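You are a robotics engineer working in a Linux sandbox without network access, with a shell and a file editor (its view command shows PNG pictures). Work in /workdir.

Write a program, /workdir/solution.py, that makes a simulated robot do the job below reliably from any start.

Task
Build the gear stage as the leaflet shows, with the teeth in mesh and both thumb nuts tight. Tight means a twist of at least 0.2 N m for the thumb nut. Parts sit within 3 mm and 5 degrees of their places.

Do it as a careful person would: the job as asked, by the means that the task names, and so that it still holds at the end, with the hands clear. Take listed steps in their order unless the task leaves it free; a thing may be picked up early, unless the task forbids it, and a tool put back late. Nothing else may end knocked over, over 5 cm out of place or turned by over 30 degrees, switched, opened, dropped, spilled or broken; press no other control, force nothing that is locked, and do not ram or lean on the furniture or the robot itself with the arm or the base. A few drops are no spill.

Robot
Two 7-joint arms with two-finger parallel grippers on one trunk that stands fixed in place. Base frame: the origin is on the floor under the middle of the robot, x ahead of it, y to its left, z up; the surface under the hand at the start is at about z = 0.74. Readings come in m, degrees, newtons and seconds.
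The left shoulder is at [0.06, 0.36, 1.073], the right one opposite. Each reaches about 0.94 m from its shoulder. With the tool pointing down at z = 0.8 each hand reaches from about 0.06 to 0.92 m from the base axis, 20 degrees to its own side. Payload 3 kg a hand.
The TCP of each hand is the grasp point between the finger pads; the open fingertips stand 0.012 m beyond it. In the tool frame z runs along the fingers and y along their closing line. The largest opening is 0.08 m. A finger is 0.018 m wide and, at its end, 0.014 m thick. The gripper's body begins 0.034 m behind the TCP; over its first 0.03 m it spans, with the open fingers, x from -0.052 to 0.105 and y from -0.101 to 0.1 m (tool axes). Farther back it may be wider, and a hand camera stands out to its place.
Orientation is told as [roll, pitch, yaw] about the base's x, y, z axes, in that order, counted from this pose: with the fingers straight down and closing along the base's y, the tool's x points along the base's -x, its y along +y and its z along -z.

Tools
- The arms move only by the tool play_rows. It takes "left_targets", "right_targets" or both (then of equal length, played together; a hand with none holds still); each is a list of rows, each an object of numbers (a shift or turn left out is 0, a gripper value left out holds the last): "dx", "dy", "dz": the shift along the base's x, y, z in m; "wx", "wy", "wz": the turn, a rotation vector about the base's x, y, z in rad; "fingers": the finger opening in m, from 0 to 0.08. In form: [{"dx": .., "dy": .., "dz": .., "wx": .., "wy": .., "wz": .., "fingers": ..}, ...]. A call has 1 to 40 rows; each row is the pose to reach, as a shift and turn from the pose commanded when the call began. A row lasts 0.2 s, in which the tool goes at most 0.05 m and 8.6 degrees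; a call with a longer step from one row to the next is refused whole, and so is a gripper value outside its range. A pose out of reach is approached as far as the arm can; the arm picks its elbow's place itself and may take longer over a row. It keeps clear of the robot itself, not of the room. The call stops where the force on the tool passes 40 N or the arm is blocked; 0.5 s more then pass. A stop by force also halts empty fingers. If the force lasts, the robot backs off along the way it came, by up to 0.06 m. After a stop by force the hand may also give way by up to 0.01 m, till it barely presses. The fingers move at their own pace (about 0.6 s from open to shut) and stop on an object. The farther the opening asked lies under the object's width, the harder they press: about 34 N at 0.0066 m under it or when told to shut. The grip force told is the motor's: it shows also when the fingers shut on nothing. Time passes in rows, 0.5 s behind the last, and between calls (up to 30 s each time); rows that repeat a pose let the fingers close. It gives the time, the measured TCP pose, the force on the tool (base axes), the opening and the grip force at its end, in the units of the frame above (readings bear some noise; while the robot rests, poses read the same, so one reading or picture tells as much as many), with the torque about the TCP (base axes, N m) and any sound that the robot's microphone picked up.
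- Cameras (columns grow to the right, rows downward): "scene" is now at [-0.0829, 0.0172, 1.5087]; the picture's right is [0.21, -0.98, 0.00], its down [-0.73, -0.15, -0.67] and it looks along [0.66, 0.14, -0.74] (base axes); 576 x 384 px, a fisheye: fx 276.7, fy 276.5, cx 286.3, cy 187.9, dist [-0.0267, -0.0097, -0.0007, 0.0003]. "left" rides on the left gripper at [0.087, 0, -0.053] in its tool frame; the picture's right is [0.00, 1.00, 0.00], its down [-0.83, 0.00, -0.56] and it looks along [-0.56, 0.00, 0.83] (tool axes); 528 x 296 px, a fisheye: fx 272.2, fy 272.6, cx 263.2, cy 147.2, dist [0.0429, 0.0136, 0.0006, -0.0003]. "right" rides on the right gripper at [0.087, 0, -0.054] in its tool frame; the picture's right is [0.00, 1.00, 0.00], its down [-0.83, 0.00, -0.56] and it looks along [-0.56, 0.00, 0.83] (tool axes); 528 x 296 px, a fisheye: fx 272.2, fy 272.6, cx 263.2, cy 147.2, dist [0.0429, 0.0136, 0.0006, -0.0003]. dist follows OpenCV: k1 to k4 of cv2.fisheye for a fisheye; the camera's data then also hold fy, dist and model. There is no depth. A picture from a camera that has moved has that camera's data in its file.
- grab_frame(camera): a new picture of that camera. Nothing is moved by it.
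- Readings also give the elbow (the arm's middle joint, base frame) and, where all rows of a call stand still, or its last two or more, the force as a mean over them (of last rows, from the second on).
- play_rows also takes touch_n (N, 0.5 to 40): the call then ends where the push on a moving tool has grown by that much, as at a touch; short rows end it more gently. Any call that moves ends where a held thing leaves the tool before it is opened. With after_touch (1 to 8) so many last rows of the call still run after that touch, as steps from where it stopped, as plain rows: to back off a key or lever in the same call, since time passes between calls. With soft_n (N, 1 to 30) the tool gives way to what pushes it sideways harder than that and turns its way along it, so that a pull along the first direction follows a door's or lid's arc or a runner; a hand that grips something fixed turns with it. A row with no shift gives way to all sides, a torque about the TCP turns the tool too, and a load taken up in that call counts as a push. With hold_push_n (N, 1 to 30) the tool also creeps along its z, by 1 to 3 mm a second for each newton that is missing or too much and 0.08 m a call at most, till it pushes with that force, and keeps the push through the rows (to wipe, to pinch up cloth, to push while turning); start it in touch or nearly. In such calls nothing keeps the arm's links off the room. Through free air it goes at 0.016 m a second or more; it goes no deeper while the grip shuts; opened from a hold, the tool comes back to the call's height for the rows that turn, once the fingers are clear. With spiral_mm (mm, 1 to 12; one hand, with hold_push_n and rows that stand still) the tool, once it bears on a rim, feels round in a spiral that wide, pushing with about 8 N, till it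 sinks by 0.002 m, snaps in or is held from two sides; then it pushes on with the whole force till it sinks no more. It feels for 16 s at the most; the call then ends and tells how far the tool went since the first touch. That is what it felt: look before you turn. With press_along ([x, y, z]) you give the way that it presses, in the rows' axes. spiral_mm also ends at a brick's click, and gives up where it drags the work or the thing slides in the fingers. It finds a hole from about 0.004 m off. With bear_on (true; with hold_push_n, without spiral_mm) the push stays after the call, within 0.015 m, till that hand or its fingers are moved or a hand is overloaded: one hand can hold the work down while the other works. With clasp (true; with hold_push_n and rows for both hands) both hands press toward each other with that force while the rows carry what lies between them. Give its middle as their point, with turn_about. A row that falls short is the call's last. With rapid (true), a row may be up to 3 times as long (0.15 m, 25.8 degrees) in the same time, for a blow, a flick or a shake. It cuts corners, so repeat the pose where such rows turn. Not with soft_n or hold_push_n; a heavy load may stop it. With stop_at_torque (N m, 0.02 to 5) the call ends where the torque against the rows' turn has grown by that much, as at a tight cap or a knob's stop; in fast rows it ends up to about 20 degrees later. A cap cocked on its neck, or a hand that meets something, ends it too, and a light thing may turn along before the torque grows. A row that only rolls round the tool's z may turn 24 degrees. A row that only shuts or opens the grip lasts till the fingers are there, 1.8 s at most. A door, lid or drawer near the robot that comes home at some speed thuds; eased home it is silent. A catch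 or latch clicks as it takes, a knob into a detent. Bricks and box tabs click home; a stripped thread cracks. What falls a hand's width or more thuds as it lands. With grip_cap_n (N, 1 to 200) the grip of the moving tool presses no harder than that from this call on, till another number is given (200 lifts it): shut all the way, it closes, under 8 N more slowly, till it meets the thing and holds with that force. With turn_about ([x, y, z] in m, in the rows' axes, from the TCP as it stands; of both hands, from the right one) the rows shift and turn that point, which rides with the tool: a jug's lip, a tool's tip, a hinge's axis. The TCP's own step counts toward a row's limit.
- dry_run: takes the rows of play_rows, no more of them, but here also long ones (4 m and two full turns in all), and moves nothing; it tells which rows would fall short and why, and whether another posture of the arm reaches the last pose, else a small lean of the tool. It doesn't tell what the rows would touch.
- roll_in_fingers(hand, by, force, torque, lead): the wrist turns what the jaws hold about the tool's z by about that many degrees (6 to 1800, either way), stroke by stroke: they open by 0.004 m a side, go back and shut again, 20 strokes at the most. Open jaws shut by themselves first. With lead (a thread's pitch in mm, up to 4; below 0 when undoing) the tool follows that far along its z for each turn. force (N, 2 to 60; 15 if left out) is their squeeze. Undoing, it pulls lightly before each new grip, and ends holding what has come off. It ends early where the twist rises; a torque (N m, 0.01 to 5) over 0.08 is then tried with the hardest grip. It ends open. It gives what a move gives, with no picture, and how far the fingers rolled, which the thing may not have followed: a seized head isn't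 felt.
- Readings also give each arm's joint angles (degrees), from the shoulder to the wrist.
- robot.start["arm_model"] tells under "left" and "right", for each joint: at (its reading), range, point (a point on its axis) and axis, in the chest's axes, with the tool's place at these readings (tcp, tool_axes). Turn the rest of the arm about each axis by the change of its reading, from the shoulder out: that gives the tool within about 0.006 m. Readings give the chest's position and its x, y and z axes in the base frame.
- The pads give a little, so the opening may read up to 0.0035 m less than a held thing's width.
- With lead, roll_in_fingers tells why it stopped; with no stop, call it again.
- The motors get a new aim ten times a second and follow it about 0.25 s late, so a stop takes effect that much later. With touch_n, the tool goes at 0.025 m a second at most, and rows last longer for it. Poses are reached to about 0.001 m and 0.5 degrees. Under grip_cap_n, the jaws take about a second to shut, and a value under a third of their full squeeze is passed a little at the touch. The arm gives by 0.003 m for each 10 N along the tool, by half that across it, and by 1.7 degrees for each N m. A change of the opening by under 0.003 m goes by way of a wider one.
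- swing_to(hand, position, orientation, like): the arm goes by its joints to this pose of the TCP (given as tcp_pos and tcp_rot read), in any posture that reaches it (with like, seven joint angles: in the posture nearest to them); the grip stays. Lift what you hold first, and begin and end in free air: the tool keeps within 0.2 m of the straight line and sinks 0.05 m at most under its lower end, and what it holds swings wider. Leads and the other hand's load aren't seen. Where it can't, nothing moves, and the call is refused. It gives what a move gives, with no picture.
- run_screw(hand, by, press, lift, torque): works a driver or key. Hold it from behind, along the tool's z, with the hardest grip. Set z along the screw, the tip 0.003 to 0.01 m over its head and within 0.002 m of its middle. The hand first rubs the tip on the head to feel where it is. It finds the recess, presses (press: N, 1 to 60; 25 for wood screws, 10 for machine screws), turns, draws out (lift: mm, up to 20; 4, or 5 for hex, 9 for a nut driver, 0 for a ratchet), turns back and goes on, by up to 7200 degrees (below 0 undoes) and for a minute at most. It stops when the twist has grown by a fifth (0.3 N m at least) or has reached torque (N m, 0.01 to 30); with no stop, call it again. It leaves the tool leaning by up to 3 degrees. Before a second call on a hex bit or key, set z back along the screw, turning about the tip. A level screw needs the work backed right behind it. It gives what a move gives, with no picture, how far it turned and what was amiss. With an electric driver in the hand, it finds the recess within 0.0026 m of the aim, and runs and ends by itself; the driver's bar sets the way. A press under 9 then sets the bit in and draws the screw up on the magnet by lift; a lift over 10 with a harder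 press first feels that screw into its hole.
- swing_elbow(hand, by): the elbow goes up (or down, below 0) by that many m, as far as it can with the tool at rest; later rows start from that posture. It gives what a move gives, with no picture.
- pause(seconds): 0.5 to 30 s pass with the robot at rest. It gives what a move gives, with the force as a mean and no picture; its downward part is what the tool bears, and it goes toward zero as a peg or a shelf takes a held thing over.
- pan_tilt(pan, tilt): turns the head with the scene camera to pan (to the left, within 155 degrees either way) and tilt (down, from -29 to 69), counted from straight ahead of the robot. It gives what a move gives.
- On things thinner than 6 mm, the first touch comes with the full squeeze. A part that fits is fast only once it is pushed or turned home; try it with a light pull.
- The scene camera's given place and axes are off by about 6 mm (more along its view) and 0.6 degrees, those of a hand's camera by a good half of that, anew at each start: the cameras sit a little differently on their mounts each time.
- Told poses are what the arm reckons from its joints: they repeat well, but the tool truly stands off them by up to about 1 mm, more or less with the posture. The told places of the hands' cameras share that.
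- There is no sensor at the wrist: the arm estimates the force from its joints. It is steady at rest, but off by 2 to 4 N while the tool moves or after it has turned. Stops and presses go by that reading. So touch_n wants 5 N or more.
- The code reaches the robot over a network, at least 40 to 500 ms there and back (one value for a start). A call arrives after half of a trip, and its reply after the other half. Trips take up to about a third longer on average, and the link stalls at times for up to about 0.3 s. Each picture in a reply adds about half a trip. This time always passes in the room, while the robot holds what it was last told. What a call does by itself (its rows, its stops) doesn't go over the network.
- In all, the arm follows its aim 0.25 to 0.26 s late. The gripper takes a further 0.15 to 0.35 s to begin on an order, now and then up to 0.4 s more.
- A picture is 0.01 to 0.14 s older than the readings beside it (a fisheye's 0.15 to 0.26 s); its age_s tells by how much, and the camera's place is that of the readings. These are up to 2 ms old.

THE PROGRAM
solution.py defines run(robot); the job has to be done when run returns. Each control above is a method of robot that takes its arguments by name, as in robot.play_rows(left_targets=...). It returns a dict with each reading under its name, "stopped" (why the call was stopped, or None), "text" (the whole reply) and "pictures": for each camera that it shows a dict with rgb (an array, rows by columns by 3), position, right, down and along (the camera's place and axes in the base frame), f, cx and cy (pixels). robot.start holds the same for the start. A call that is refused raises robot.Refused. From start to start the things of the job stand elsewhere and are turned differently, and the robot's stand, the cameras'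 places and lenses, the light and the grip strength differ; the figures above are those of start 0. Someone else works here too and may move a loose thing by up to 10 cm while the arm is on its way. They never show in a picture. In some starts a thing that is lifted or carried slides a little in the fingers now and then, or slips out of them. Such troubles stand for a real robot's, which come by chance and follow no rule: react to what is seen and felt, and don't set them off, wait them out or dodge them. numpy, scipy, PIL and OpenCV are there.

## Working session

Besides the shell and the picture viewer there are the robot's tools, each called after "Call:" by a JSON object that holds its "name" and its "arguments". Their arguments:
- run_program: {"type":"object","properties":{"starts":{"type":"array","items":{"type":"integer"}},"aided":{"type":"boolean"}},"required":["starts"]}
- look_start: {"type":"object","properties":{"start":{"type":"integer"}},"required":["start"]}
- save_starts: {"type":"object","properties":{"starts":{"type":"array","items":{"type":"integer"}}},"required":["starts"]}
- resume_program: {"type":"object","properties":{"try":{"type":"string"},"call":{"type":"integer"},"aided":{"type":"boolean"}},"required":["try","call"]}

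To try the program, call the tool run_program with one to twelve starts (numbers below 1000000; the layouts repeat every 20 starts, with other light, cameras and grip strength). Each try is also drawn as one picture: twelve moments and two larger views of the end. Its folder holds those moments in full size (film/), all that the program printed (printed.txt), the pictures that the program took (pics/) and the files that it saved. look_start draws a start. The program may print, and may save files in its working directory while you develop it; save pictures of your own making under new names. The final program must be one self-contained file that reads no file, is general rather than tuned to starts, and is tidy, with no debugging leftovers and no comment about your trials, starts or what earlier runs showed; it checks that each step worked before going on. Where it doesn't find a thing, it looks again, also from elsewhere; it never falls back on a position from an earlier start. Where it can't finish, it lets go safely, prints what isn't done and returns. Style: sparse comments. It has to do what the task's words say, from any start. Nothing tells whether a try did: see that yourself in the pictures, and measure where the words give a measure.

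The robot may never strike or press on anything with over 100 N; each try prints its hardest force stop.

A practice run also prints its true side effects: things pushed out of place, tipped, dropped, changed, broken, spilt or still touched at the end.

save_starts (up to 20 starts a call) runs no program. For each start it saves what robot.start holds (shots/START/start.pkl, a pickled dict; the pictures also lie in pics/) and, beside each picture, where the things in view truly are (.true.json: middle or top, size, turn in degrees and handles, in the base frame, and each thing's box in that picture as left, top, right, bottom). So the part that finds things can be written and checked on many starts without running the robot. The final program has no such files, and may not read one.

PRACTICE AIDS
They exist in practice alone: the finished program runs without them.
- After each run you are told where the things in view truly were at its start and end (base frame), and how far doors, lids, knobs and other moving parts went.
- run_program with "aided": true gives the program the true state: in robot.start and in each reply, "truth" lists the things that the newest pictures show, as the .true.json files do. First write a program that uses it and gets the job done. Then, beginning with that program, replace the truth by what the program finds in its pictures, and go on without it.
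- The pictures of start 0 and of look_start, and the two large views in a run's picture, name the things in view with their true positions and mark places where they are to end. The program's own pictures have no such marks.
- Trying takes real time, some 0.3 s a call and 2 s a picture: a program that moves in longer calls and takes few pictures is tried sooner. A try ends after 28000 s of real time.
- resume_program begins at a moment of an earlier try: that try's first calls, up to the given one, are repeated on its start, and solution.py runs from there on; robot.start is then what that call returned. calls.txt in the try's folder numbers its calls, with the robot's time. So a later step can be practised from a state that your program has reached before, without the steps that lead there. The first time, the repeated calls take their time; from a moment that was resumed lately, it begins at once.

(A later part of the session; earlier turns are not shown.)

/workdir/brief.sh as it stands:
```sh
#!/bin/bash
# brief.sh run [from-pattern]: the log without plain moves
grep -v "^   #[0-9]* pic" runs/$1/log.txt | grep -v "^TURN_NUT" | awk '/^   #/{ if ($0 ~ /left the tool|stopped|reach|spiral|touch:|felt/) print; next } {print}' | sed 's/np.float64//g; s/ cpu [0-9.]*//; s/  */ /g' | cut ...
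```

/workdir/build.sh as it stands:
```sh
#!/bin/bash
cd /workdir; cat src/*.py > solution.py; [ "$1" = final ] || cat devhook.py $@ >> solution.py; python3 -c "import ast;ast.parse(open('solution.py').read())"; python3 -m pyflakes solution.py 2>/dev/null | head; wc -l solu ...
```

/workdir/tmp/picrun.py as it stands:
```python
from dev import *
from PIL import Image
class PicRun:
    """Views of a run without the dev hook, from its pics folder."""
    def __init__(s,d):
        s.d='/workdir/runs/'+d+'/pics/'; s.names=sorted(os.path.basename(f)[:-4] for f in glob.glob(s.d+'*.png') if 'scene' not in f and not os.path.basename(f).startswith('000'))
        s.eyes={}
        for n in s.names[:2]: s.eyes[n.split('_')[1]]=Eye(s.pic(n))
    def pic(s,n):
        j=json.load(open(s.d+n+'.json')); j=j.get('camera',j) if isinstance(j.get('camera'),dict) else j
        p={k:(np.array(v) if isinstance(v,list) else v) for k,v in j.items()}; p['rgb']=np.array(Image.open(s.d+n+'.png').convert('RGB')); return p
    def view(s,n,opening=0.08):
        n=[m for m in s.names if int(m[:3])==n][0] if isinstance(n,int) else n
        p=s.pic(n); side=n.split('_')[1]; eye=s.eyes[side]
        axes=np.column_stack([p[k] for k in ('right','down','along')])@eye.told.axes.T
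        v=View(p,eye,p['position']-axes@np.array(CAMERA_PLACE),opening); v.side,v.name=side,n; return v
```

```bash
cd /workdir && for k in 163 143 123 149; do echo "== $k"; ./brief.sh 054_start$k 150 | grep -E 'ATTEMPT|DECOY|SURVEY|TROUBLE|DONE|GRASP|^ pin' | cut -c1-120; done
```

```text
== 163
 pinion 0.31 [ 0.5371 -0.0695 0.754 ] lean 0 err [-0.9 0.5 -0. ] tilt 0
ATTEMPT pin t 61.5
 pin 0.28 [0.6114 0.1939 0.7517] lean 74 err [ 21.4 53.9 -26.3] tilt 0
DECOY
CHOOSE_GRASP left pin 0.0726 False [0.0053 0. 0.0177] 0.024 [0.6228 0.1923 0.7662] [ 0. 21.7469 -7.783 ]
TROUBLE pin the pin is not in the fingers
ATTEMPT pin t 110.7
 pin 0.29 [0.6093 0.1949 0.7491] lean 90 err [ 19.3 54.9 -28.9] tilt 0
DECOY
CHOOSE_GRASP left pin None
CHOOSE_GRASP left pin 0.1239 False [0.0031 0. 0.0181] 0.024 [0.6243 0.2442 0.7559] [ 0. 45. -2.825]
ATTEMPT pin t 127.1
 pin 0.17 [0.5854 0.2285 0.7452] lean 90 err [ -4.6 88.5 -32.8] tilt 0
 pin 0.16 [0.5856 0.2283 0.7452] lean 90 err [ -4.4 88.3 -32.8] tilt 0
 pin 0.19 [0.5879 0.2269 0.7452] lean 90 err [ -2.1 86.9 -32.8] tilt 0
 pin 0.37 [0.6033 0.1902 0.7526] lean 90 err [ 13.3 50.2 -25.4] tilt 0 
 pin 0.35 [0.5891 0.1398 0.7778] lean 0 err [-0.9 -0.2 -0.2] tilt 0
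 pin 0.55 [0.5891 0.1401 0.7783] lean 0 err [-0.9 0.1 0.3] tilt 0
CHOOSE_GRASP left pin 0.0282 True [0. 0. 0.016] 0.024 [0.5891 0.1401 0.7943] [ 0. 0. 45.]
DONE pin
ATTEMPT pin t 181.2
 pin 0.56 [0.5888 0.0399 0.7782] lean 0 err [-1.2 -0.1 0.2] tilt 0
CHOOSE_GRASP left pin 0.0602 True [0. 0. 0.016] 0.024 [0.5888 0.0399 0.7942] [ 0. 0. -60.]
DONE pin
ATTEMPT pin t 212.3
 pin 0.57 [0.5894 0.0897 0.7776] lean 0 err [-0.6 -0.3 -0.4] tilt 0
CHOOSE_GRASP left pin 0.0435 True [0. 0. 0.016] 0.024 [0.5894 0.0897 0.7936] [ 0. 0. 30.]
DONE pin
== 143
 pinion 0.33 [ 0.539 -0.0707 0.754 ] lean 0 err [ 1. -0.7 -0. ] tilt 0
ATTEMPT pin t 64.5
 pin 0.32 [0.6101 0.1932 0.7492] lean 80 err [ 20.1 53.2 -28.8] tilt 0
DECOY
CHOOSE_GRASP left pin 0.3327 False [0.0077 0. 0.0195] 0.024 [0.6262 0.1943 0.7627] [-16.4454 25.9042 -16.0047]
TROUBLE pin the pin is not in the fingers
ATTEMPT pin t 114.0
 pin 0.31 [0.6093 0.1945 0.7489] lean 90 err [ 19.3 54.5 -29.1] tilt 0
DECOY
CHOOSE_GRASP left pin None
CHOOSE_GRASP left pin 0.1244 False [0.0031 0. 0.0181] 0.024 [0.6243 0.2438 0.7559] [ 0. 45. -2.5567]
ATTEMPT pin t 131.6
 pin 0.18 [0.6122 0.2665 0.7452] lean 90 err [ 22.2 126.5 -32.8] tilt 0
 pin 0.14 [0.6176 0.2636 0.7452] lean 90 err [ 27.6 123.6 -32.8] tilt 0
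 pin 0.14 [0.6229 0.2471 0.7452] lean 90 err [ 32.9 107.1 -32.8] tilt 0
 pin 0.39 [0.59 0.139 0.7771] lean 0 err [-0. -1. -0.9] tilt 0 
 pin 0.26 [0.6066 0.1986 0.7509] lean 81 err [ 16.6 58.6 -27.1] tilt 0
 pin 0.52 [0.5901 0.1398 0.7768] lean 0 err [ 0.1 -0.2 -1.2] tilt 0
CHOOSE_GRASP left pin 0.0294 True [0. 0. 0.016] 0.024 [0.5901 0.1398 0.7928] [ 0. 0. -120.]
DONE pin
ATTEMPT pin t 184.0
 pin 0.56 [0.5903 0.0397 0.777 ] lean 0 err [ 0.3 -0.3 -1. ] tilt 0
CHOOSE_GRASP left pin 0.0615 True [0. 0. 0.016] 0.024 [0.5903 0.0397 0.793 ] [ 0. 0. -30.]
DONE pin
ATTEMPT pin t 211.4
 pin 0.50 [0.5898 0.0902 0.7781] lean 0 err [-0.2 0.2 0.1] tilt 0
CHOOSE_GRASP left pin 0.0437 True [0. 0. 0.016] 0.024 [0.5898 0.0902 0.7941] [ 0. 0. 45.]
DONE pin
== 123
 pinion 0.33 [ 0.537 -0.0702 0.754 ] lean 0 err [-1. -0.2 -0. ] tilt 0
ATTEMPT pin t 72.3
 pin 0.37 [0.6135 0.1933 0.749 ] lean 80 err [ 23.5 53.3 -29. ] tilt 0
DECOY
CHOOSE_GRASP left pin 0.4284 False [0.0101 0. 0.0214] 0.024 [0.6326 0.1939 0.7629] [-16.5143 26.2514 -16.9322]
TROUBLE pin the pin is not in the fingers
ATTEMPT pin t 122.4
 pin 0.33 [0.6071 0.1943 0.7482] lean 82 err [ 17.1 54.3 -29.8] tilt 0
DECOY
CHOOSE_GRASP left pin 0.9072 False [0.0197 0. 0.0153] 0.024 [0.6286 0.196 0.7608] [-14.9315 6.2417 -6.0673]
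TROUBLE pin the pin is not in the fingers
ATTEMPT pin t 142.7
 pin 0.49 [0.5889 0.04 0.7777] lean 0 err [-1.1 -0. -0.3] tilt 0
CHOOSE_GRASP left pin 0.0638 True [0. 0. 0.016] 0.024 [0.5889 0.04 0.7937] [ 0. 0. -90.]
DONE pin
ATTEMPT pin t 169.9
 pin 0.61 [0.5891 0.0899 0.7774] lean 0 err [-0.9 -0.1 -0.6] tilt 0
CHOOSE_GRASP left pin 0.0441 True [0. 0. 0.016] 0.024 [0.5891 0.0899 0.7934] [ 0. 0. -195.]
DONE pin
ATTEMPT pin t 196.4
 pin 0.34 [0.5887 0.1394 0.7792] lean 0 err [-1.3 -0.6 1.2] tilt 0 
 pin 0.18 [ 0.6401 -0.361 0.7542] lean 90 err [ 185.1 -231. -37.8] tilt 0 
 pin 0.14 [ 0.4044 -0.4491 0.7514] lean 80 err [ -50.6 -319.1 -40.6] tilt 0
SURVEY pin 0
 pin 0.50 [0.5894 0.14 0.7775] lean 0 err [-0.6 -0. -0.5] tilt 0
CHOOSE_GRASP right pin 0.1386 True [0. 0. 0.016] 0.024 [0.5894 0.14 0.7935] [ 0. 0. 90.]
DONE pin
== 149
 pinion 0.36 [0.2891 0.1523 0.745 ] lean 0 err [0.1 0.3 0. ] tilt 0
ATTEMPT pin t 59.3
 pin 0.18 [0.5512 0.3459 0.7516] lean 76 err [ 11.2 55.9 -26.4] tilt 0
 pin 0.16 [0.552 0.3457 0.7492] lean 80 err [ 12. 55.7 -28.8] tilt 0
 pin 0.17 [0.5544 0.3369 0.7542] lean 90 err [ 14.4 46.9 -23.8] tilt 0
FORCED DECOY
DECOY
CHOOSE_GRASP left pin 0.8599 False [-0.004 0. 0.002] 0.072 [0.5597 0.3479 0.755 ] [ -0. 15. -90.1478]
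TROUBLE pin the pin is not in the fingers
ATTEMPT pin t 114.2
 pin 0.17 [0.5549 0.3458 0.7506] lean 77 err [ 13.9 55.8 -27.4] tilt 0
 pin 0.16 [0.5666 0.3409 0.7513] lean 79 err [ 25.6 50.9 -26.7] tilt 0
 pin 0.17 [0.5562 0.3379 0.7542] lean 90 err [ 15.2 47.9 -23.8] tilt 0
FORCED DECOY
DECOY
CHOOSE_GRASP left pin 0.7696 False [-0.004 0. 0.002] 0.072 [0.5597 0.3479 0.755 ] [ -0. 15. -90.1478]
TROUBLE pin the pin is not in the fingers
ATTEMPT pin t 144.3
 pin 0.55 [0.5399 0.1904 0.7771] lean 0 err [-0.1 0.4 -0.9] tilt 0
CHOOSE_GRASP left pin 0.0105 True [0. 0. 0.016] 0.024 [0.5399 0.1904 0.7931] [ 0. 0. -180.]
DONE pin
ATTEMPT pin t 165.9
 pin 0.54 [0.5396 0.2393 0.7776] lean 0 err [-0.4 -0.7 -0.4] tilt 0
CHOOSE_GRASP left pin 0.0417 True [0. 0. 0.016] 0.024 [0.5396 0.2393 0.7936] [ 0. 0. -60.]
DONE pin
ATTEMPT pin t 189.2
 pin 0.44 [0.5402 0.2898 0.7787] lean 0 err [-0.8 -0.2 0.7] tilt 0 
 pin 0.18 [0.3593 0.3361 0.7534] lean 83 err [-181.7 46.1 -24.6] tilt 0 
 pin 0.11 [ 0.3331 -0.298 0.778 ] lean 0 err [ -71.9 -318. -14. ] tilt 0
SURVEY pin 0
 pin 0.50 [0.5405 0.2897 0.777 ] lean 0 err [-0.5 -0.3 -1. ] tilt 0
CHOOSE_GRASP left pin 0.1096 True [0. 0. 0.016] 0.024 [0.5405 0.2897 0.793 ] [ 0. 0. -30.]
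DONE pin
```

```bash
cd /workdir && ./build.sh final && cp solution.py tmp/final_v4.py && wc solution.py && awk 'length>135' solution.py | wc -l && python3 -m pyflakes solution.py; grep -n "open(\|pickle\|truth\|imwrite\|np.save\|np.load" solution.py; diff tmp/final_v3.py solution.py
```

```text
1972 solution.py
 1972 12068 99047 solution.py
0
1379c1379,1380
<         self.hand, self.out, self.plates, self.bench, self.hold = None, list(self.hands), {}, None, None
---
>         self.hand, self.out, self.bench, self.hold = None, list(self.hands), None, None
>         self.boards, self.plates = {}, {}
1383c1384,1385
<         self.hand, self.out, self.bench.plate = hand, [hand], self.plates[hand]
---
>         self.hand, self.out = hand, [hand]
>         self.bench.board, self.bench.plate = self.boards[hand], self.plates[hand]
1490c1492
<         self.hints = []
---
>         self.hints, self.tried = [], []
1501c1503,1504
<                 self.bench, self.plates = Bench(kit, leaflet), dict.fromkeys(self.hands, kit)
---
>                 self.bench = Bench(kit, leaflet)
>                 self.boards, self.plates = dict.fromkeys(self.hands, kit), dict.fromkeys(self.hands, kit)
1529c1532
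<         bench = self.bench
---
>         bench, self.boards = self.bench, dict(self.plates)
1603c1606
<                     if score > least_score(name) + 0.04 and fit.pos[2] > frame.pos[2] - 0.005:
---
>                     if score > least_score(name) + 0.04 * (name != "pin") and fit.pos[2] > frame.pos[2] - 0.005:
1648a1652,1654
>     def tries(self, part):
>         return sum(same_thing(part, other) for other in self.tried)
> 
1650a1657,1660
>         def doubt(part):
>             """What is faintly seen and eludes the fingers may only look like a part; it waits till more has been searched."""
>             return self.tries(part) if part.score < 0.5 else 0
> 
1652c1662
<         for heading in (None, 0, -60, 50):
---
>         for heading, patience in (None, 2), (0, 3), (-60, 4), (50, np.inf):
1655,1656c1665,1666
<             while hints := [part for part in self.hints if part.kind in family(kind) and part not in checked]:
<                 hint = min(hints, key=lambda part: (part.kind != kind, part not in self.bench.loose))
---
>             while hints := [p for p in self.hints if p.kind in family(kind) and p not in checked and doubt(p) < patience]:
>                 hint = min(hints, key=lambda part: (doubt(part) > 1, part.kind != kind, part not in self.bench.loose))
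1675c1685
<         self.undone, self.picked, self.misses = [kind for kind, seats in STEPS for _ in seats], None, []
---
>         self.undone, self.picked = [kind for kind, seats in STEPS for _ in seats], None
1863a1874
>             self.tried.append(part)
1903,1906c1914,1915
<             pos = self.picked.frame.pos
<             if any(np.linalg.norm(pos - miss) < 0.005 for miss in self.misses):
<                 self.hand.failed.append((pos, self.hand.angles))
<             self.misses.append(pos)
---
>             if self.tries(self.picked) > 1:
>                 self.hand.failed.append((self.picked.frame.pos, self.hand.angles))
python3.13: No module named pyflakes
```

Call:
{"name": "run_program", "arguments": {"starts": [183,166,167,168,169,170]}}

```text
start 183: the program ran to its end; ended at 846 s after 505 calls; force stops 0; side effects: none; picture: runs/055_start183/film.png
truly, at the start (base frame, m): axle pin middle [0.59, 0.04, 0.778], turned -90.0 degrees; axle pin middle [0.59, 0.09, 0.778], turned -90.0 degrees; axle pin middle [0.59, 0.14, 0.778], turned -90.0 degrees; brass pinion middle [0.538, -0.07, 0.754], turned 70.0 degrees; double gear middle [0.555, 0.214, 0.755], turned 137.0 degrees; output gear middle [0.575, -0.314, 0.759], turned 100.0 degrees; short spacer middle [0.635, -0.319, 0.754], turned -40.0 degrees; short spacer middle [0.397, -0.405, 0.754], turned 159.0 degrees; long spacer middle [0.366, -0.088, 0.76], turned -170.0 degrees; bridge bar middle [0.585, -0.13, 0.765], turned -90.0 degrees; thumb nut middle [0.332, -0.22, 0.748], turned 153.0 degrees; thumb nut middle [0.655, -0.119, 0.75], turned 172.0 degrees; gear plate middle [0.455, -0.13, 0.79], turned -90.0 degrees; gear kit board middle [0.505,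 -0.13, 0.754], turned -90.0 degrees; gear stage leaflet middle [0.799, -0.175, 0.873], turned -87.0 degrees
truly, at the end (base frame, m): axle pin middle [0.455, -0.087, 0.792], turned -90.0 degrees; axle pin middle [0.455, -0.13, 0.792], turned -123.0 degrees; axle pin middle [0.455, -0.172, 0.792], turned -103.0 degrees; brass pinion middle [0.455, -0.087, 0.782], turned 115.0 degrees; double gear middle [0.455, -0.13, 0.787], turned 166.0 degrees; output gear middle [0.455, -0.172, 0.798], turned 115.0 degrees; long spacer middle [0.456, -0.087, 0.798], turned 179.0 degrees; bridge bar middle [0.456, -0.129, 0.814], turned -90.0 degrees; thumb nut middle [0.455, -0.218, 0.826], turned 133.0 degrees; thumb nut middle [0.455, -0.042, 0.826], turned 153.0 degrees
pin: the pin is not in the fingers
A nut is tight, at 0.26 N m.
A nut is tight, at 0.22 N m.
The gear stage is built.

start 166: the program ran to its end; ended at 949 s after 514 calls; force stops 0; side effects: none; picture: runs/055_start166/film.png
truly, at the start (base frame, m): axle pin middle [0.59, 0.04, 0.778], turned -90.0 degrees; axle pin middle [0.59, 0.09, 0.778], turned -90.0 degrees; axle pin middle [0.59, 0.14, 0.778], turned -90.0 degrees; brass pinion middle [0.42, 0.193, 0.753], turned 136.0 degrees; double gear middle [0.669, 0.169, 0.755], turned -41.0 degrees; output gear middle [0.478, -0.364, 0.759], turned -46.0 degrees; short spacer middle [0.386, -0.063, 0.754], turned 54.0 degrees; short spacer middle [0.539, -0.234, 0.754], turned 158.0 degrees; long spacer middle [0.674, -0.028, 0.748], turned -91.0 degrees; bridge bar middle [0.585, -0.13, 0.765], turned -90.0 degrees; thumb nut middle [0.637, -0.35, 0.757], turned -7.0 degrees; thumb nut middle [0.354, -0.267,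 0.75], turned 46.0 degrees; gear plate middle [0.455, -0.13, 0.79], turned -90.0 degrees; gear kit board middle [0.505, -0.13, 0.754], turned -90.0 degrees; gear stage leaflet middle [0.821, -0.133, 0.873], turned -83.0 degrees
truly, at the end (base frame, m): axle pin middle [0.455, -0.087, 0.792], turned -91.0 degrees; axle pin middle [0.454, -0.129, 0.792], turned -95.0 degrees; axle pin middle [0.453, -0.172, 0.792], turned -122.0 degrees; brass pinion middle [0.455, -0.087, 0.782], turned 158.0 degrees; double gear middle [0.454, -0.13, 0.787], turned 17.0 degrees; output gear middle [0.453, -0.171, 0.798], turned -30.0 degrees; long spacer middle [0.454, -0.087, 0.798], turned -37.0 degrees; bridge bar middle [0.454, -0.129, 0.814], turned -91.0 degrees; thumb nut middle [0.453, -0.217, 0.826], turned -30.0 degrees; thumb nut middle [0.455, -0.041, 0.826], turned 12.0 degrees
pin: the pin is not in the fingers
A nut is tight, at 0.31 N m.
A nut is tight, at 0.27 N m.
The gear stage is built.

start 167: the program ran to its end; ended at 778 s after 439 calls; force stops 0; side effects: none; picture: runs/055_start167/film.png
truly, at the start (base frame, m): axle pin middle [0.59, 0.19, 0.778], turned -90.0 degrees; axle pin middle [0.59, 0.24, 0.778], turned -90.0 degrees; axle pin middle [0.59, 0.29, 0.778], turned -90.0 degrees; brass pinion middle [0.632, 0.146, 0.754], turned -170.0 degrees; double gear middle [0.445, 0.228, 0.759], turned -56.0 degrees; output gear middle [0.404, -0.245, 0.759], turned -144.0 degrees; short spacer middle [0.523, -0.051, 0.754], turned -176.0 degrees; short spacer middle [0.545, 0.18, 0.754], turned 55.0 degrees; long spacer middle [0.566, 0.352, 0.751], turned 140.0 degrees; bridge bar middle [0.585, 0.02, 0.765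], turned -90.0 degrees; thumb nut middle [0.59, -0.308, 0.752], turned 66.0 degrees; thumb nut middle [0.328, -0.12, 0.748], turned -114.0 degrees; gear plate middle [0.455, 0.02, 0.79], turned -90.0 degrees; gear kit board middle [0.505, 0.02, 0.754], turned -90.0 degrees; gear stage leaflet middle [0.798, -0.051, 0.873], turned -85.0 degrees
truly, at the end (base frame, m): axle pin middle [0.455, 0.063, 0.792], turned -105.0 degrees; axle pin middle [0.455, 0.02, 0.792], turned -116.0 degrees; axle pin middle [0.454, -0.022, 0.792], turned -91.0 degrees; brass pinion middle [0.455, 0.063, 0.782], turned 148.0 degrees; double gear middle [0.455, 0.02, 0.787], turned -69.0 degrees; output gear middle [0.454, -0.022, 0.798], turned -114.0 degrees; long spacer middle [0.456, 0.062, 0.798], turned 125.0 degrees; bridge bar middle [0.455, 0.02, 0.814], turned -91.0 degrees; thumb nut middle [0.456, 0.108, 0.826], turned 53.0 degrees; thumb nut middle [0.454, -0.068, 0.826], turned -137.0 degrees
A nut is tight, at 0.23 N m.
A nut is tight, at 0.29 N m.
The gear stage is built.

start 168: the program ran to its end; ended at 815 s after 490 calls; force stops 1, the hardest at 40 N; side effects: none; picture: runs/055_start168/film.png
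truly, at the start (base frame, m): axle pin middle [0.64, 0.09, 0.778], turned -90.0 degrees; axle pin middle [0.64, 0.14, 0.778], turned -90.0 degrees; axle pin middle [0.64, 0.19, 0.778], turned -90.0 degrees; brass pinion middle [0.389, 0.048, 0.745], turned 30.0 degrees; double gear middle [0.466, 0.193, 0.759], turned 45.0 degrees; output gear middle [0.396, -0.346, 0.756], turned -55.0 degrees; short spacer middle [0.376, -0.061, 0.745], turned 153.0 degrees; short spacer middle [0.512, -0.372, 0.754], turned 147.0 degrees; long spacer middle [0.596, 0.041, 0.76], turned -84.0 degrees; bridge bar middle [0.635, -0.08, 0.765], turned -90.0 degrees; thumb nut middle [0.705, -0.059, 0.75], turned -79.0 degrees; thumb nut middle [0.547, -0.301, 0.757], turned 122.0 degrees; gear stage leaflet middle [0.875, -0.141, 0.873], turned -98.0 degrees; gear plate middle [0.505, -0.08, 0.79], turned -90.0 degrees; gear kit board middle [0.555, -0.08, 0.754], turned -90.0 degrees
truly, at the end (base frame, m): axle pin middle [0.505, -0.037, 0.792], turned -91.0 degrees; axle pin middle [0.505, -0.08, 0.792], turned -121.0 degrees; axle pin middle [0.504, -0.122, 0.792], turned -91.0 degrees; brass pinion middle [0.505, -0.038, 0.782], turned -14.0 degrees; double gear middle [0.505, -0.08, 0.787], turned 78.0 degrees; output gear middle [0.504, -0.122, 0.798], turned -99.0 degrees; short spacer middle [0.505, -0.08, 0.803], turned 154.0 degrees; long spacer middle [0.505, -0.038, 0.798], turned -39.0 degrees; bridge bar middle [0.505, -0.079, 0.814], turned -91.0 degrees; thumb nut middle [0.506, 0.008, 0.826], turned -97.0 degrees; thumb nut middle [0.503, -0.168, 0.826], turned 99.0 degrees
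nut: the nut is not in the fingers
A nut is tight, at 0.24 N m.
A nut is tight, at 0.33 N m.
The gear stage is built.

start 169: the program ran to its end; ended at 834 s after 535 calls; force stops 0; side effects: none; picture: runs/055_start169/film.png
truly, at the start (base frame, m): axle pin middle [0.54, 0.19, 0.778], turned -90.0 degrees; axle pin middle [0.54, 0.24, 0.778], turned -90.0 degrees; axle pin middle [0.54, 0.29, 0.778], turned -90.0 degrees; brass pinion middle [0.29, 0.152, 0.745], turned -64.0 degrees; double gear middle [0.685, 0.266, 0.75], turned 10.0 degrees; output gear middle [0.361, -0.229, 0.759], turned 69.0 degrees; short spacer middle [0.569, -0.257, 0.754], turned -14.0 degrees; short spacer middle [0.494, -0.297, 0.754], turned -117.0 degrees; bridge bar middle [0.535, 0.02, 0.765], turned -90.0 degrees; thumb nut middle [0.333, -0.042, 0.757], turned 151.0 degrees; thumb nut middle [0.494, -0.345, 0.748], turned -167.0 degrees; gear stage leaflet middle [0.775, -0.021, 0.873], turned -99.0 degrees; gear kit board middle [0.455, 0.02, 0.754], turned -90.0 degrees; gear plate middle [0.405, 0.02, 0.79], turned -90.0 degrees
truly, at the end (base frame, m): axle pin middle [0.404, 0.062, 0.792], turned -104.0 degrees; axle pin middle [0.404, 0.02, 0.792], turned -106.0 degrees; axle pin middle [0.404, -0.023, 0.792], turned -169.0 degrees; brass pinion middle [0.404, 0.062, 0.782], turned -8.0 degrees; double gear middle [0.404, 0.02, 0.787], turned -16.0 degrees; output gear middle [0.404, -0.023, 0.798], turned 93.0 degrees; long spacer middle [0.404, 0.062, 0.798], turned -93.0 degrees; bridge bar middle [0.405, 0.021, 0.814], turned -90.0 degrees; thumb nut middle [0.404, -0.068, 0.826], turned 115.0 degrees; thumb nut middle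 [0.404, 0.108, 0.826], turned 171.0 degrees
pinion: the pinion is not in the fingers
pinion: the pinion is not in the fingers
output gear: the output gear is not in the fingers
A nut is tight, at 0.31 N m.
A nut is tight, at 0.30 N m.
The gear stage is built.

start 170: the program ran to its end; ended at 738 s after 448 calls; force stops 1, the hardest at 40 N; side effects: none; picture: runs/055_start170/film.png
truly, at the start (base frame, m): axle pin middle [0.54, 0.09, 0.778], turned -90.0 degrees; axle pin middle [0.54, 0.14, 0.778], turned -90.0 degrees; axle pin middle [0.54, 0.19, 0.778], turned -90.0 degrees; brass pinion middle [0.488, -0.244, 0.754], turned -44.0 degrees; double gear middle [0.307, 0.118, 0.758], turned -104.0 degrees; output gear middle [0.464, -0.367, 0.759], turned -172.0 degrees; short spacer middle [0.318, -0.075, 0.754], turned 116.0 degrees; short spacer middle [0.336, -0.38, 0.754], turned -132.0 degrees; long spacer middle [0.579, -0.073, 0.76], turned -77.0 degrees; bridge bar middle [0.535, -0.08, 0.765], turned -90.0 degrees; thumb nut middle [0.58, -0.288, 0.757], turned 167.0 degrees; thumb nut middle [0.57, -0.383, 0.757], turned -136.0 degrees; gear plate middle [0.405, -0.08, 0.79], turned -90.0 degrees; gear kit board middle [0.455, -0.08, 0.754], turned -90.0 degrees; gear stage leaflet middle [0.759, -0.077, 0.873], turned -89.0 degrees
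truly, at the end (base frame, m): axle pin middle [0.404, -0.038, 0.792], turned -90.0 degrees; axle pin middle [0.404, -0.081, 0.792], turned -123.0 degrees; axle pin middle [0.403, -0.123, 0.792], turned -91.0 degrees; brass pinion middle [0.405, -0.038, 0.782], turned 4.0 degrees; double gear middle [0.404, -0.081, 0.787], turned -166.0 degrees; output gear middle [0.403, -0.123, 0.798], turned -142.0 degrees; short spacer middle [0.403, -0.123, 0.782], turned 129.0 degrees; short spacer middle [0.404, -0.081, 0.803], turned -138.0 degrees; long spacer middle [0.405, -0.038, 0.798], turned -93.0 degrees; bridge bar middle [0.403, -0.08, 0.814], turned -91.0 degrees; thumb nut middle [0.405, 0.007, 0.826], turned 144.0 degrees; thumb nut middle [0.402, -0.169, 0.826], turned -160.0 degrees
A nut is tight, at 0.40 N m.
A nut is tight, at 0.28 N m.
The gear stage is built.
```

```bash
cd /workdir && export PYTHONPATH=$PYTHONPATH:.:tmp; cat tmp/ends.py; python3 tmp/ends.py 055 183:0.455:-0.13 166:0.455:-0.13 167:0.455:0.02 168:0.505:-0.08 169:0.405:0.02 170:0.405:-0.08
```

```text
from picrun import *
# usage: run start:x:y ... ; the most slanted of the last close views, and the view before the bar is fetched
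run=sys.argv[1]; ims=[]
for a in sys.argv[2:]:
    k,x,y=a.split(':'); R=PicRun('%s_start%s'%(run,k)); c=np.array([float(x),float(y),0.795])
    V=[R.view(n) for n in R.names[-16:]]
    def side(v):
        d=v.camera.pos-c; u=v.pixels(v.camera.into(c))
        return abs(d[0])/np.linalg.norm(d)-2*max(np.linalg.norm(d)-0.2,0)-(np.abs(u-v.CENTRE).max()>150)
    for v in sorted(V,key=side)[-2:]:
        h=int(300*0.115/np.linalg.norm(v.camera.pos-c)); im=cv2.resize(draw(v,[],c,h,z=2),(380,380)); ims.append(label(im,'%s %s'%(k,v.name)))
sheet(ims,4)
```

View /workdir/tmp/a.png

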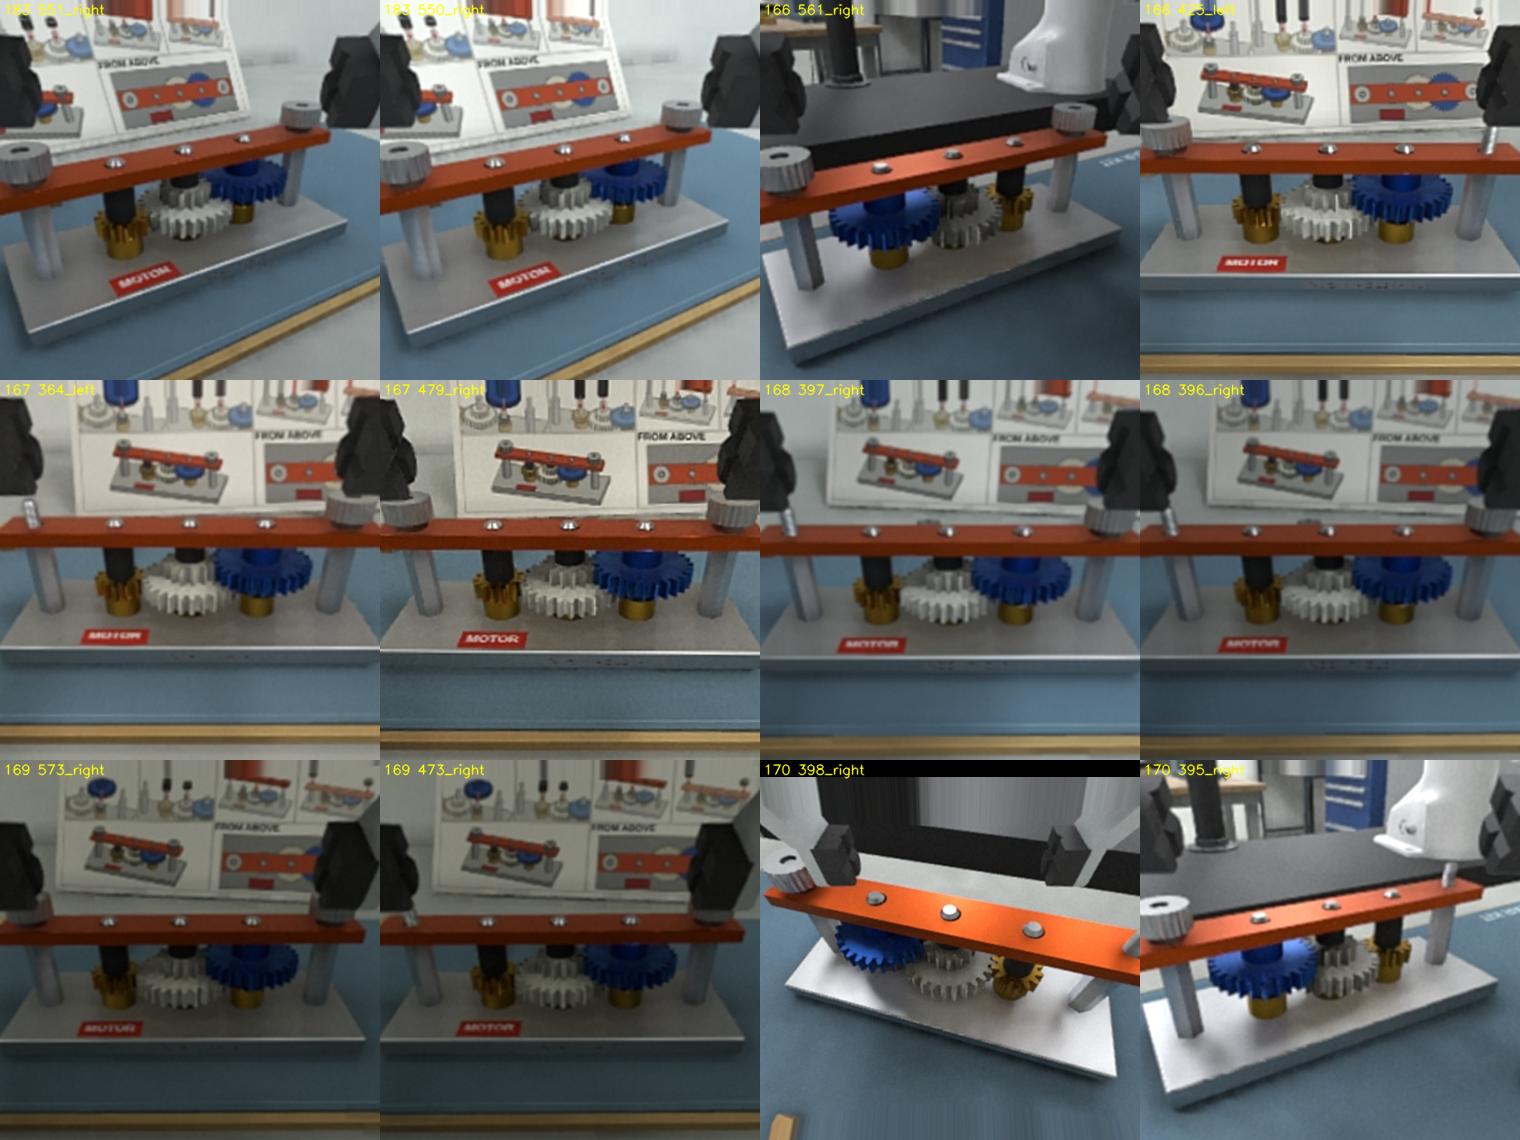

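Call:
{"name": "run_program", "arguments": {"starts": [171,172,173,174,175,176]}}

```text
start 171: the program ran to its end; ended at 739 s after 449 calls; force stops 0; side effects: none; picture: runs/056_start171/film.png
truly, at the start (base frame, m): axle pin middle [0.69, 0.19, 0.778], turned -90.0 degrees; axle pin middle [0.69, 0.24, 0.778], turned -90.0 degrees; axle pin middle [0.69, 0.29, 0.778], turned -90.0 degrees; brass pinion middle [0.621, 0.333, 0.754], turned 25.0 degrees; double gear middle [0.468, 0.051, 0.759], turned 86.0 degrees; output gear middle [0.679, -0.151, 0.759], turned -56.0 degrees; short spacer middle [0.607, -0.285, 0.754], turned 23.0 degrees; short spacer middle [0.436, -0.045, 0.745], turned -91.0 degrees; long spacer middle [0.765, -0.035, 0.748], turned -90.0 degrees; bridge bar middle [0.685, 0.02, 0.765], turned -90.0 degrees; thumb nut middle [0.701, -0.24, 0.757], turned 91.0 degrees; thumb nut middle [0.564, -0.339, 0.748], turned -149.0 degrees; gear plate middle [0.555, 0.02, 0.79], turned -90.0 degrees; gear kit board middle [0.605, 0.02, 0.754], turned -90.0 degrees
truly, at the end (base frame, m): axle pin middle [0.556, 0.063, 0.792], turned -105.0 degrees; axle pin middle [0.555, 0.02, 0.792], turned -122.0 degrees; axle pin middle [0.554, -0.022, 0.792], turned -93.0 degrees; brass pinion middle [0.556, 0.062, 0.782], turned 6.0 degrees; double gear middle [0.555, 0.02, 0.787], turned 55.0 degrees; output gear middle [0.555, -0.022, 0.798], turned -37.0 degrees; short spacer middle [0.556, 0.02, 0.803], turned 21.0 degrees; short spacer middle [0.555, -0.022, 0.782], turned -76.0 degrees; long spacer middle [0.556, 0.062, 0.798], turned -99.0 degrees; bridge bar middle [0.556, 0.021, 0.814], turned -91.0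 degrees; thumb nut middle [0.553, -0.068, 0.826], turned 63.0 degrees; thumb nut middle [0.557, 0.108, 0.826], turned -174.0 degrees
A nut is tight, at 0.37 N m.
A nut is tight, at 0.33 N m.
The gear stage is built.

start 172: the program ran to its end; ended at 835 s after 434 calls; force stops 0; side effects: none; picture: runs/056_start172/film.png
truly, at the start (base frame, m): axle pin middle [0.54, 0.19, 0.778], turned -90.0 degrees; axle pin middle [0.54, 0.24, 0.778], turned -90.0 degrees; axle pin middle [0.54, 0.29, 0.778], turned -90.0 degrees; brass pinion middle [0.325, -0.041, 0.754], turned -9.0 degrees; double gear middle [0.375, 0.227, 0.759], turned 148.0 degrees; output gear middle [0.527, -0.298, 0.759], turned -17.0 degrees; short spacer middle [0.406, -0.354, 0.745], turned 38.0 degrees; short spacer middle [0.275, -0.221, 0.745], turned 168.0 degrees; long spacer middle [0.505, 0.209, 0.76], turned 15.0 degrees; bridge bar middle [0.535, 0.02, 0.765], turned -90.0 degrees; thumb nut middle [0.304, -0.118, 0.75], turned 53.0 degrees; thumb nut middle [0.532, -0.173, 0.757], turned -156.0 degrees; gear stage leaflet middle [0.772, -0.032, 0.873], turned -84.0 degrees; gear kit board middle [0.455, 0.02, 0.754], turned -90.0 degrees; gear plate middle [0.405, 0.02, 0.79], turned -90.0 degrees
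truly, at the end (base frame, m): axle pin middle [0.405, 0.062, 0.792], turned -105.0 degrees; axle pin middle [0.404, 0.02, 0.792], turned -121.0 degrees; axle pin middle [0.404, -0.023, 0.792], turned -90.0 degrees; brass pinion middle [0.405, 0.062, 0.782], turned -38.0 degrees; double gear middle [0.404, 0.02, 0.787], turned 180.0 degrees; output gear middle [0.404, -0.022, 0.798], turned -47.0 degrees; long spacer middle [0.405, 0.062, 0.798], turned 44.0 degrees; bridge bar middle [0.405, 0.019, 0.814], turned -91.0 degrees; thumb nut middle [0.404, -0.068, 0.826], turned 41.0 degrees; thumb nut middle [0.405, 0.108, 0.826], turned -177.0 degrees
A nut is tight, at 0.23 N m.
A nut is tight, at 0.23 N m.
The gear stage is built.

start 173: the program ran to its end; ended at 803 s after 432 calls; force stops 0; side effects: none; picture: runs/056_start173/film.png
truly, at the start (base frame, m): axle pin middle [0.64, 0.09, 0.778], turned -90.0 degrees; axle pin middle [0.64, 0.14, 0.778], turned -90.0 degrees; axle pin middle [0.64, 0.19, 0.778], turned -90.0 degrees; brass pinion middle [0.649, 0.247, 0.751], turned -179.0 degrees; double gear middle [0.484, 0.25, 0.757], turned -62.0 degrees; output gear middle [0.549, -0.474, 0.75], turned -113.0 degrees; short spacer middle [0.594, -0.202, 0.754], turned 166.0 degrees; short spacer middle [0.434, -0.082, 0.754], turned 179.0 degrees; long spacer middle [0.388, -0.095, 0.751], turned -14.0 degrees; bridge bar middle [0.635, -0.08, 0.765], turned -90.0 degrees; thumb nut middle [0.688, -0.375, 0.757], turned 170.0 degrees; thumb nut middle [0.524, -0.265, 0.757], turned -123.0 degrees; gear plate middle [0.505, -0.08, 0.79], turned -90.0 degrees; gear kit board middle [0.555, -0.08, 0.754], turned -90.0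 degrees; gear stage leaflet middle [0.852, -0.177, 0.873], turned -91.0 degrees
truly, at the end (base frame, m): axle pin middle [0.505, -0.038, 0.792], turned -90.0 degrees; axle pin middle [0.504, -0.08, 0.792], turned -121.0 degrees; axle pin middle [0.503, -0.123, 0.792], turned -88.0 degrees; brass pinion middle [0.505, -0.038, 0.782], turned -144.0 degrees; double gear middle [0.504, -0.08, 0.787], turned -91.0 degrees; output gear middle [0.503, -0.123, 0.798], turned -91.0 degrees; short spacer middle [0.504, -0.081, 0.803], turned -177.0 degrees; short spacer middle [0.503, -0.123, 0.782], turned 169.0 degrees; long spacer middle [0.504, -0.038, 0.798], turned -88.0 degrees; bridge bar middle [0.504, -0.08, 0.814], turned -91.0 degrees; thumb nut middle [0.505, 0.008, 0.826], turned 148.0 degrees; thumb nut middle [0.502, -0.168, 0.826], turned -148.0 degrees
A nut is tight, at 0.24 N m.
A nut is tight, at 0.25 N m.
The gear stage is built.

start 174: the program ran to its end; ended at 792 s after 442 calls; force stops 0; side effects: none; picture: runs/056_start174/film.png
truly, at the start (base frame, m): axle pin middle [0.54, 0.14, 0.778], turned -90.0 degrees; axle pin middle [0.54, 0.19, 0.778], turned -90.0 degrees; axle pin middle [0.54, 0.24, 0.778], turned -90.0 degrees; brass pinion middle [0.464, -0.205, 0.754], turned 115.0 degrees; double gear middle [0.298, 0.089, 0.756], turned 118.0 degrees; output gear middle [0.442, -0.369, 0.756], turned -46.0 degrees; short spacer middle [0.317, -0.185, 0.754], turned 66.0 degrees; short spacer middle [0.587, -0.128, 0.754], turned -44.0 degrees; long spacer middle [0.419, 0.322, 0.751], turned -85.0 degrees; bridge bar middle [0.535, -0.03, 0.765], turned -90.0 degrees; thumb nut middle [0.591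, -0.328, 0.757], turned 125.0 degrees; thumb nut middle [0.316, -0.014, 0.757], turned 28.0 degrees; gear stage leaflet middle [0.777, 0.014, 0.873], turned -106.0 degrees; gear kit board middle [0.455, -0.03, 0.754], turned -90.0 degrees; gear plate middle [0.405, -0.03, 0.79], turned -90.0 degrees
truly, at the end (base frame, m): axle pin middle [0.405, 0.013, 0.792], turned -91.0 degrees; axle pin middle [0.405, -0.03, 0.792], turned -121.0 degrees; axle pin middle [0.404, -0.072, 0.792], turned -91.0 degrees; brass pinion middle [0.405, 0.013, 0.782], turned 89.0 degrees; double gear middle [0.405, -0.029, 0.787], turned 179.0 degrees; output gear middle [0.404, -0.072, 0.798], turned -60.0 degrees; long spacer middle [0.405, 0.013, 0.798], turned -70.0 degrees; bridge bar middle [0.404, -0.029, 0.814], turned -91.0 degrees; thumb nut middle [0.403, -0.118, 0.826], turned 102.0 degrees; thumb nut middle [0.406, 0.058, 0.826], turned 3.0 degrees
A nut is tight, at 0.28 N m.
A nut is tight, at 0.24 N m.
The gear stage is built.

start 175: the program ran to its end; ended at 880 s after 483 calls; force stops 0; side effects: none; picture: runs/056_start175/film.png
truly, at the start (base frame, m): axle pin middle [0.54, 0.09, 0.778], turned -90.0 degrees; axle pin middle [0.54, 0.14, 0.778], turned -90.0 degrees; axle pin middle [0.54, 0.19, 0.778], turned -90.0 degrees; brass pinion middle [0.504, -0.163, 0.754], turned 110.0 degrees; double gear middle [0.709, 0.231, 0.75], turned 153.0 degrees; output gear middle [0.3, -0.257, 0.756], turned -16.0 degrees; short spacer middle [0.611, -0.32, 0.748], turned 86.0 degrees; short spacer middle [0.617, -0.148, 0.745], turned -152.0 degrees; long spacer middle [0.306, -0.08, 0.751], turned -7.0 degrees; bridge bar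 middle [0.535, -0.08, 0.765], turned -90.0 degrees; thumb nut middle [0.38, -0.399, 0.757], turned -127.0 degrees; thumb nut middle [0.581, -0.415, 0.753], turned 17.0 degrees; gear kit board middle [0.455, -0.08, 0.754], turned -90.0 degrees; gear stage leaflet middle [0.773, -0.122, 0.873], turned -91.0 degrees; gear plate middle [0.405, -0.08, 0.79], turned -90.0 degrees
truly, at the end (base frame, m): axle pin middle [0.405, -0.038, 0.792], turned -90.0 degrees; axle pin middle [0.405, -0.08, 0.792], turned -120.0 degrees; axle pin middle [0.404, -0.123, 0.792], turned -86.0 degrees; brass pinion middle [0.405, -0.038, 0.782], turned 155.0 degrees; double gear middle [0.405, -0.08, 0.787], turned 121.0 degrees; output gear middle [0.405, -0.123, 0.798], turned -68.0 degrees; short spacer middle [0.405, -0.08, 0.803], turned 157.0 degrees; long spacer middle [0.405, -0.038, 0.798], turned 127.0 degrees; bridge bar middle [0.405, -0.08, 0.814], turned -91.0 degrees; thumb nut middle [0.404, -0.168, 0.826], turned -149.0 degrees; thumb nut middle [0.406, 0.008, 0.826], turned -112.0 degrees
A nut is tight, at 0.28 N m.
A nut is tight, at 0.35 N m.
The gear stage is built.

start 176: the program ran to its end; ended at 892 s after 517 calls; force stops 1, the hardest at 40 N; side effects: none; picture: runs/056_start176/film.png
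truly, at the start (base frame, m): axle pin middle [0.64, 0.29, 0.778], turned -90.0 degrees; axle pin middle [0.64, 0.34, 0.778], turned -90.0 degrees; axle pin middle [0.64, 0.39, 0.778], turned -90.0 degrees; brass pinion middle [0.431, 0.039, 0.754], turned -71.0 degrees; double gear middle [0.411, 0.425, 0.759], turned -155.0 degrees; output gear middle [0.407, 0.133, 0.758], turned -68.0 degrees; short spacer middle [0.423, -0.213, 0.745], turned -80.0 degrees; short spacer middle [0.649, -0.237, 0.745], turned 173.0 degrees; long spacer middle [0.393, 0.356, 0.751], turned -41.0 degrees; bridge bar middle [0.635, 0.12, 0.765], turned -90.0 degrees; thumb nut middle [0.423, -0.074, 0.757], turned -32.0 degrees; thumb nut middle [0.483, -0.208, 0.752], turned 99.0 degrees; gear kit board middle [0.555, 0.12, 0.754], turned -90.0 degrees; gear plate middle [0.505, 0.12, 0.79], turned -90.0 degrees; gear stage leaflet middle [0.874, 0.088, 0.873], turned -79.0 degrees
truly, at the end (base frame, m): axle pin middle [0.505, 0.163, 0.792], turned -90.0 degrees; axle pin middle [0.504, 0.121, 0.792], turned -59.0 degrees; axle pin middle [0.504, 0.078, 0.792], turned -87.0 degrees; brass pinion middle [0.504, 0.163, 0.782], turned -120.0 degrees; double gear middle [0.504, 0.121, 0.787], turned 145.0 degrees; output gear middle [0.504, 0.079, 0.798], turned -3.0 degrees; long spacer middle [0.505, 0.163, 0.798], turned -72.0 degrees; bridge bar middle [0.505, 0.12, 0.814], turned -91.0 degrees; thumb nut middle [0.503, 0.033, 0.826], turned -56.0 degrees; thumb nut middle [0.505, 0.209, 0.826], turned 79.0 degrees
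short spacer: the short spacer is not in the fingers
A nut is tight, at 0.35 N m.
A nut is tight, at 0.25 N m.
The gear stage is built.
```

```bash
cd /workdir && export PYTHONPATH=$PYTHONPATH:.:tmp; python3 tmp/ends.py 056 171:0.555:0.02 172:0.405:0.02 173:0.505:-0.08 174:0.405:-0.03 175:0.405:-0.08 176:0.505:0.12; for r in 055_start168 055_start170 056_start176; do echo == $r; ls runs/$r; grep -n -i "stop" runs/$r/calls.txt | grep -v "stop_at" | head -8 | cut -c1-260; done
```

```text
== 055_start168
calls.txt
film
film.png
pics
printed.txt
solution.py
== 055_start170
calls.txt
film
film.png
pics
printed.txt
solution.py
== 056_start176
calls.txt
film
film.png
pics
printed.txt
solution.py
```

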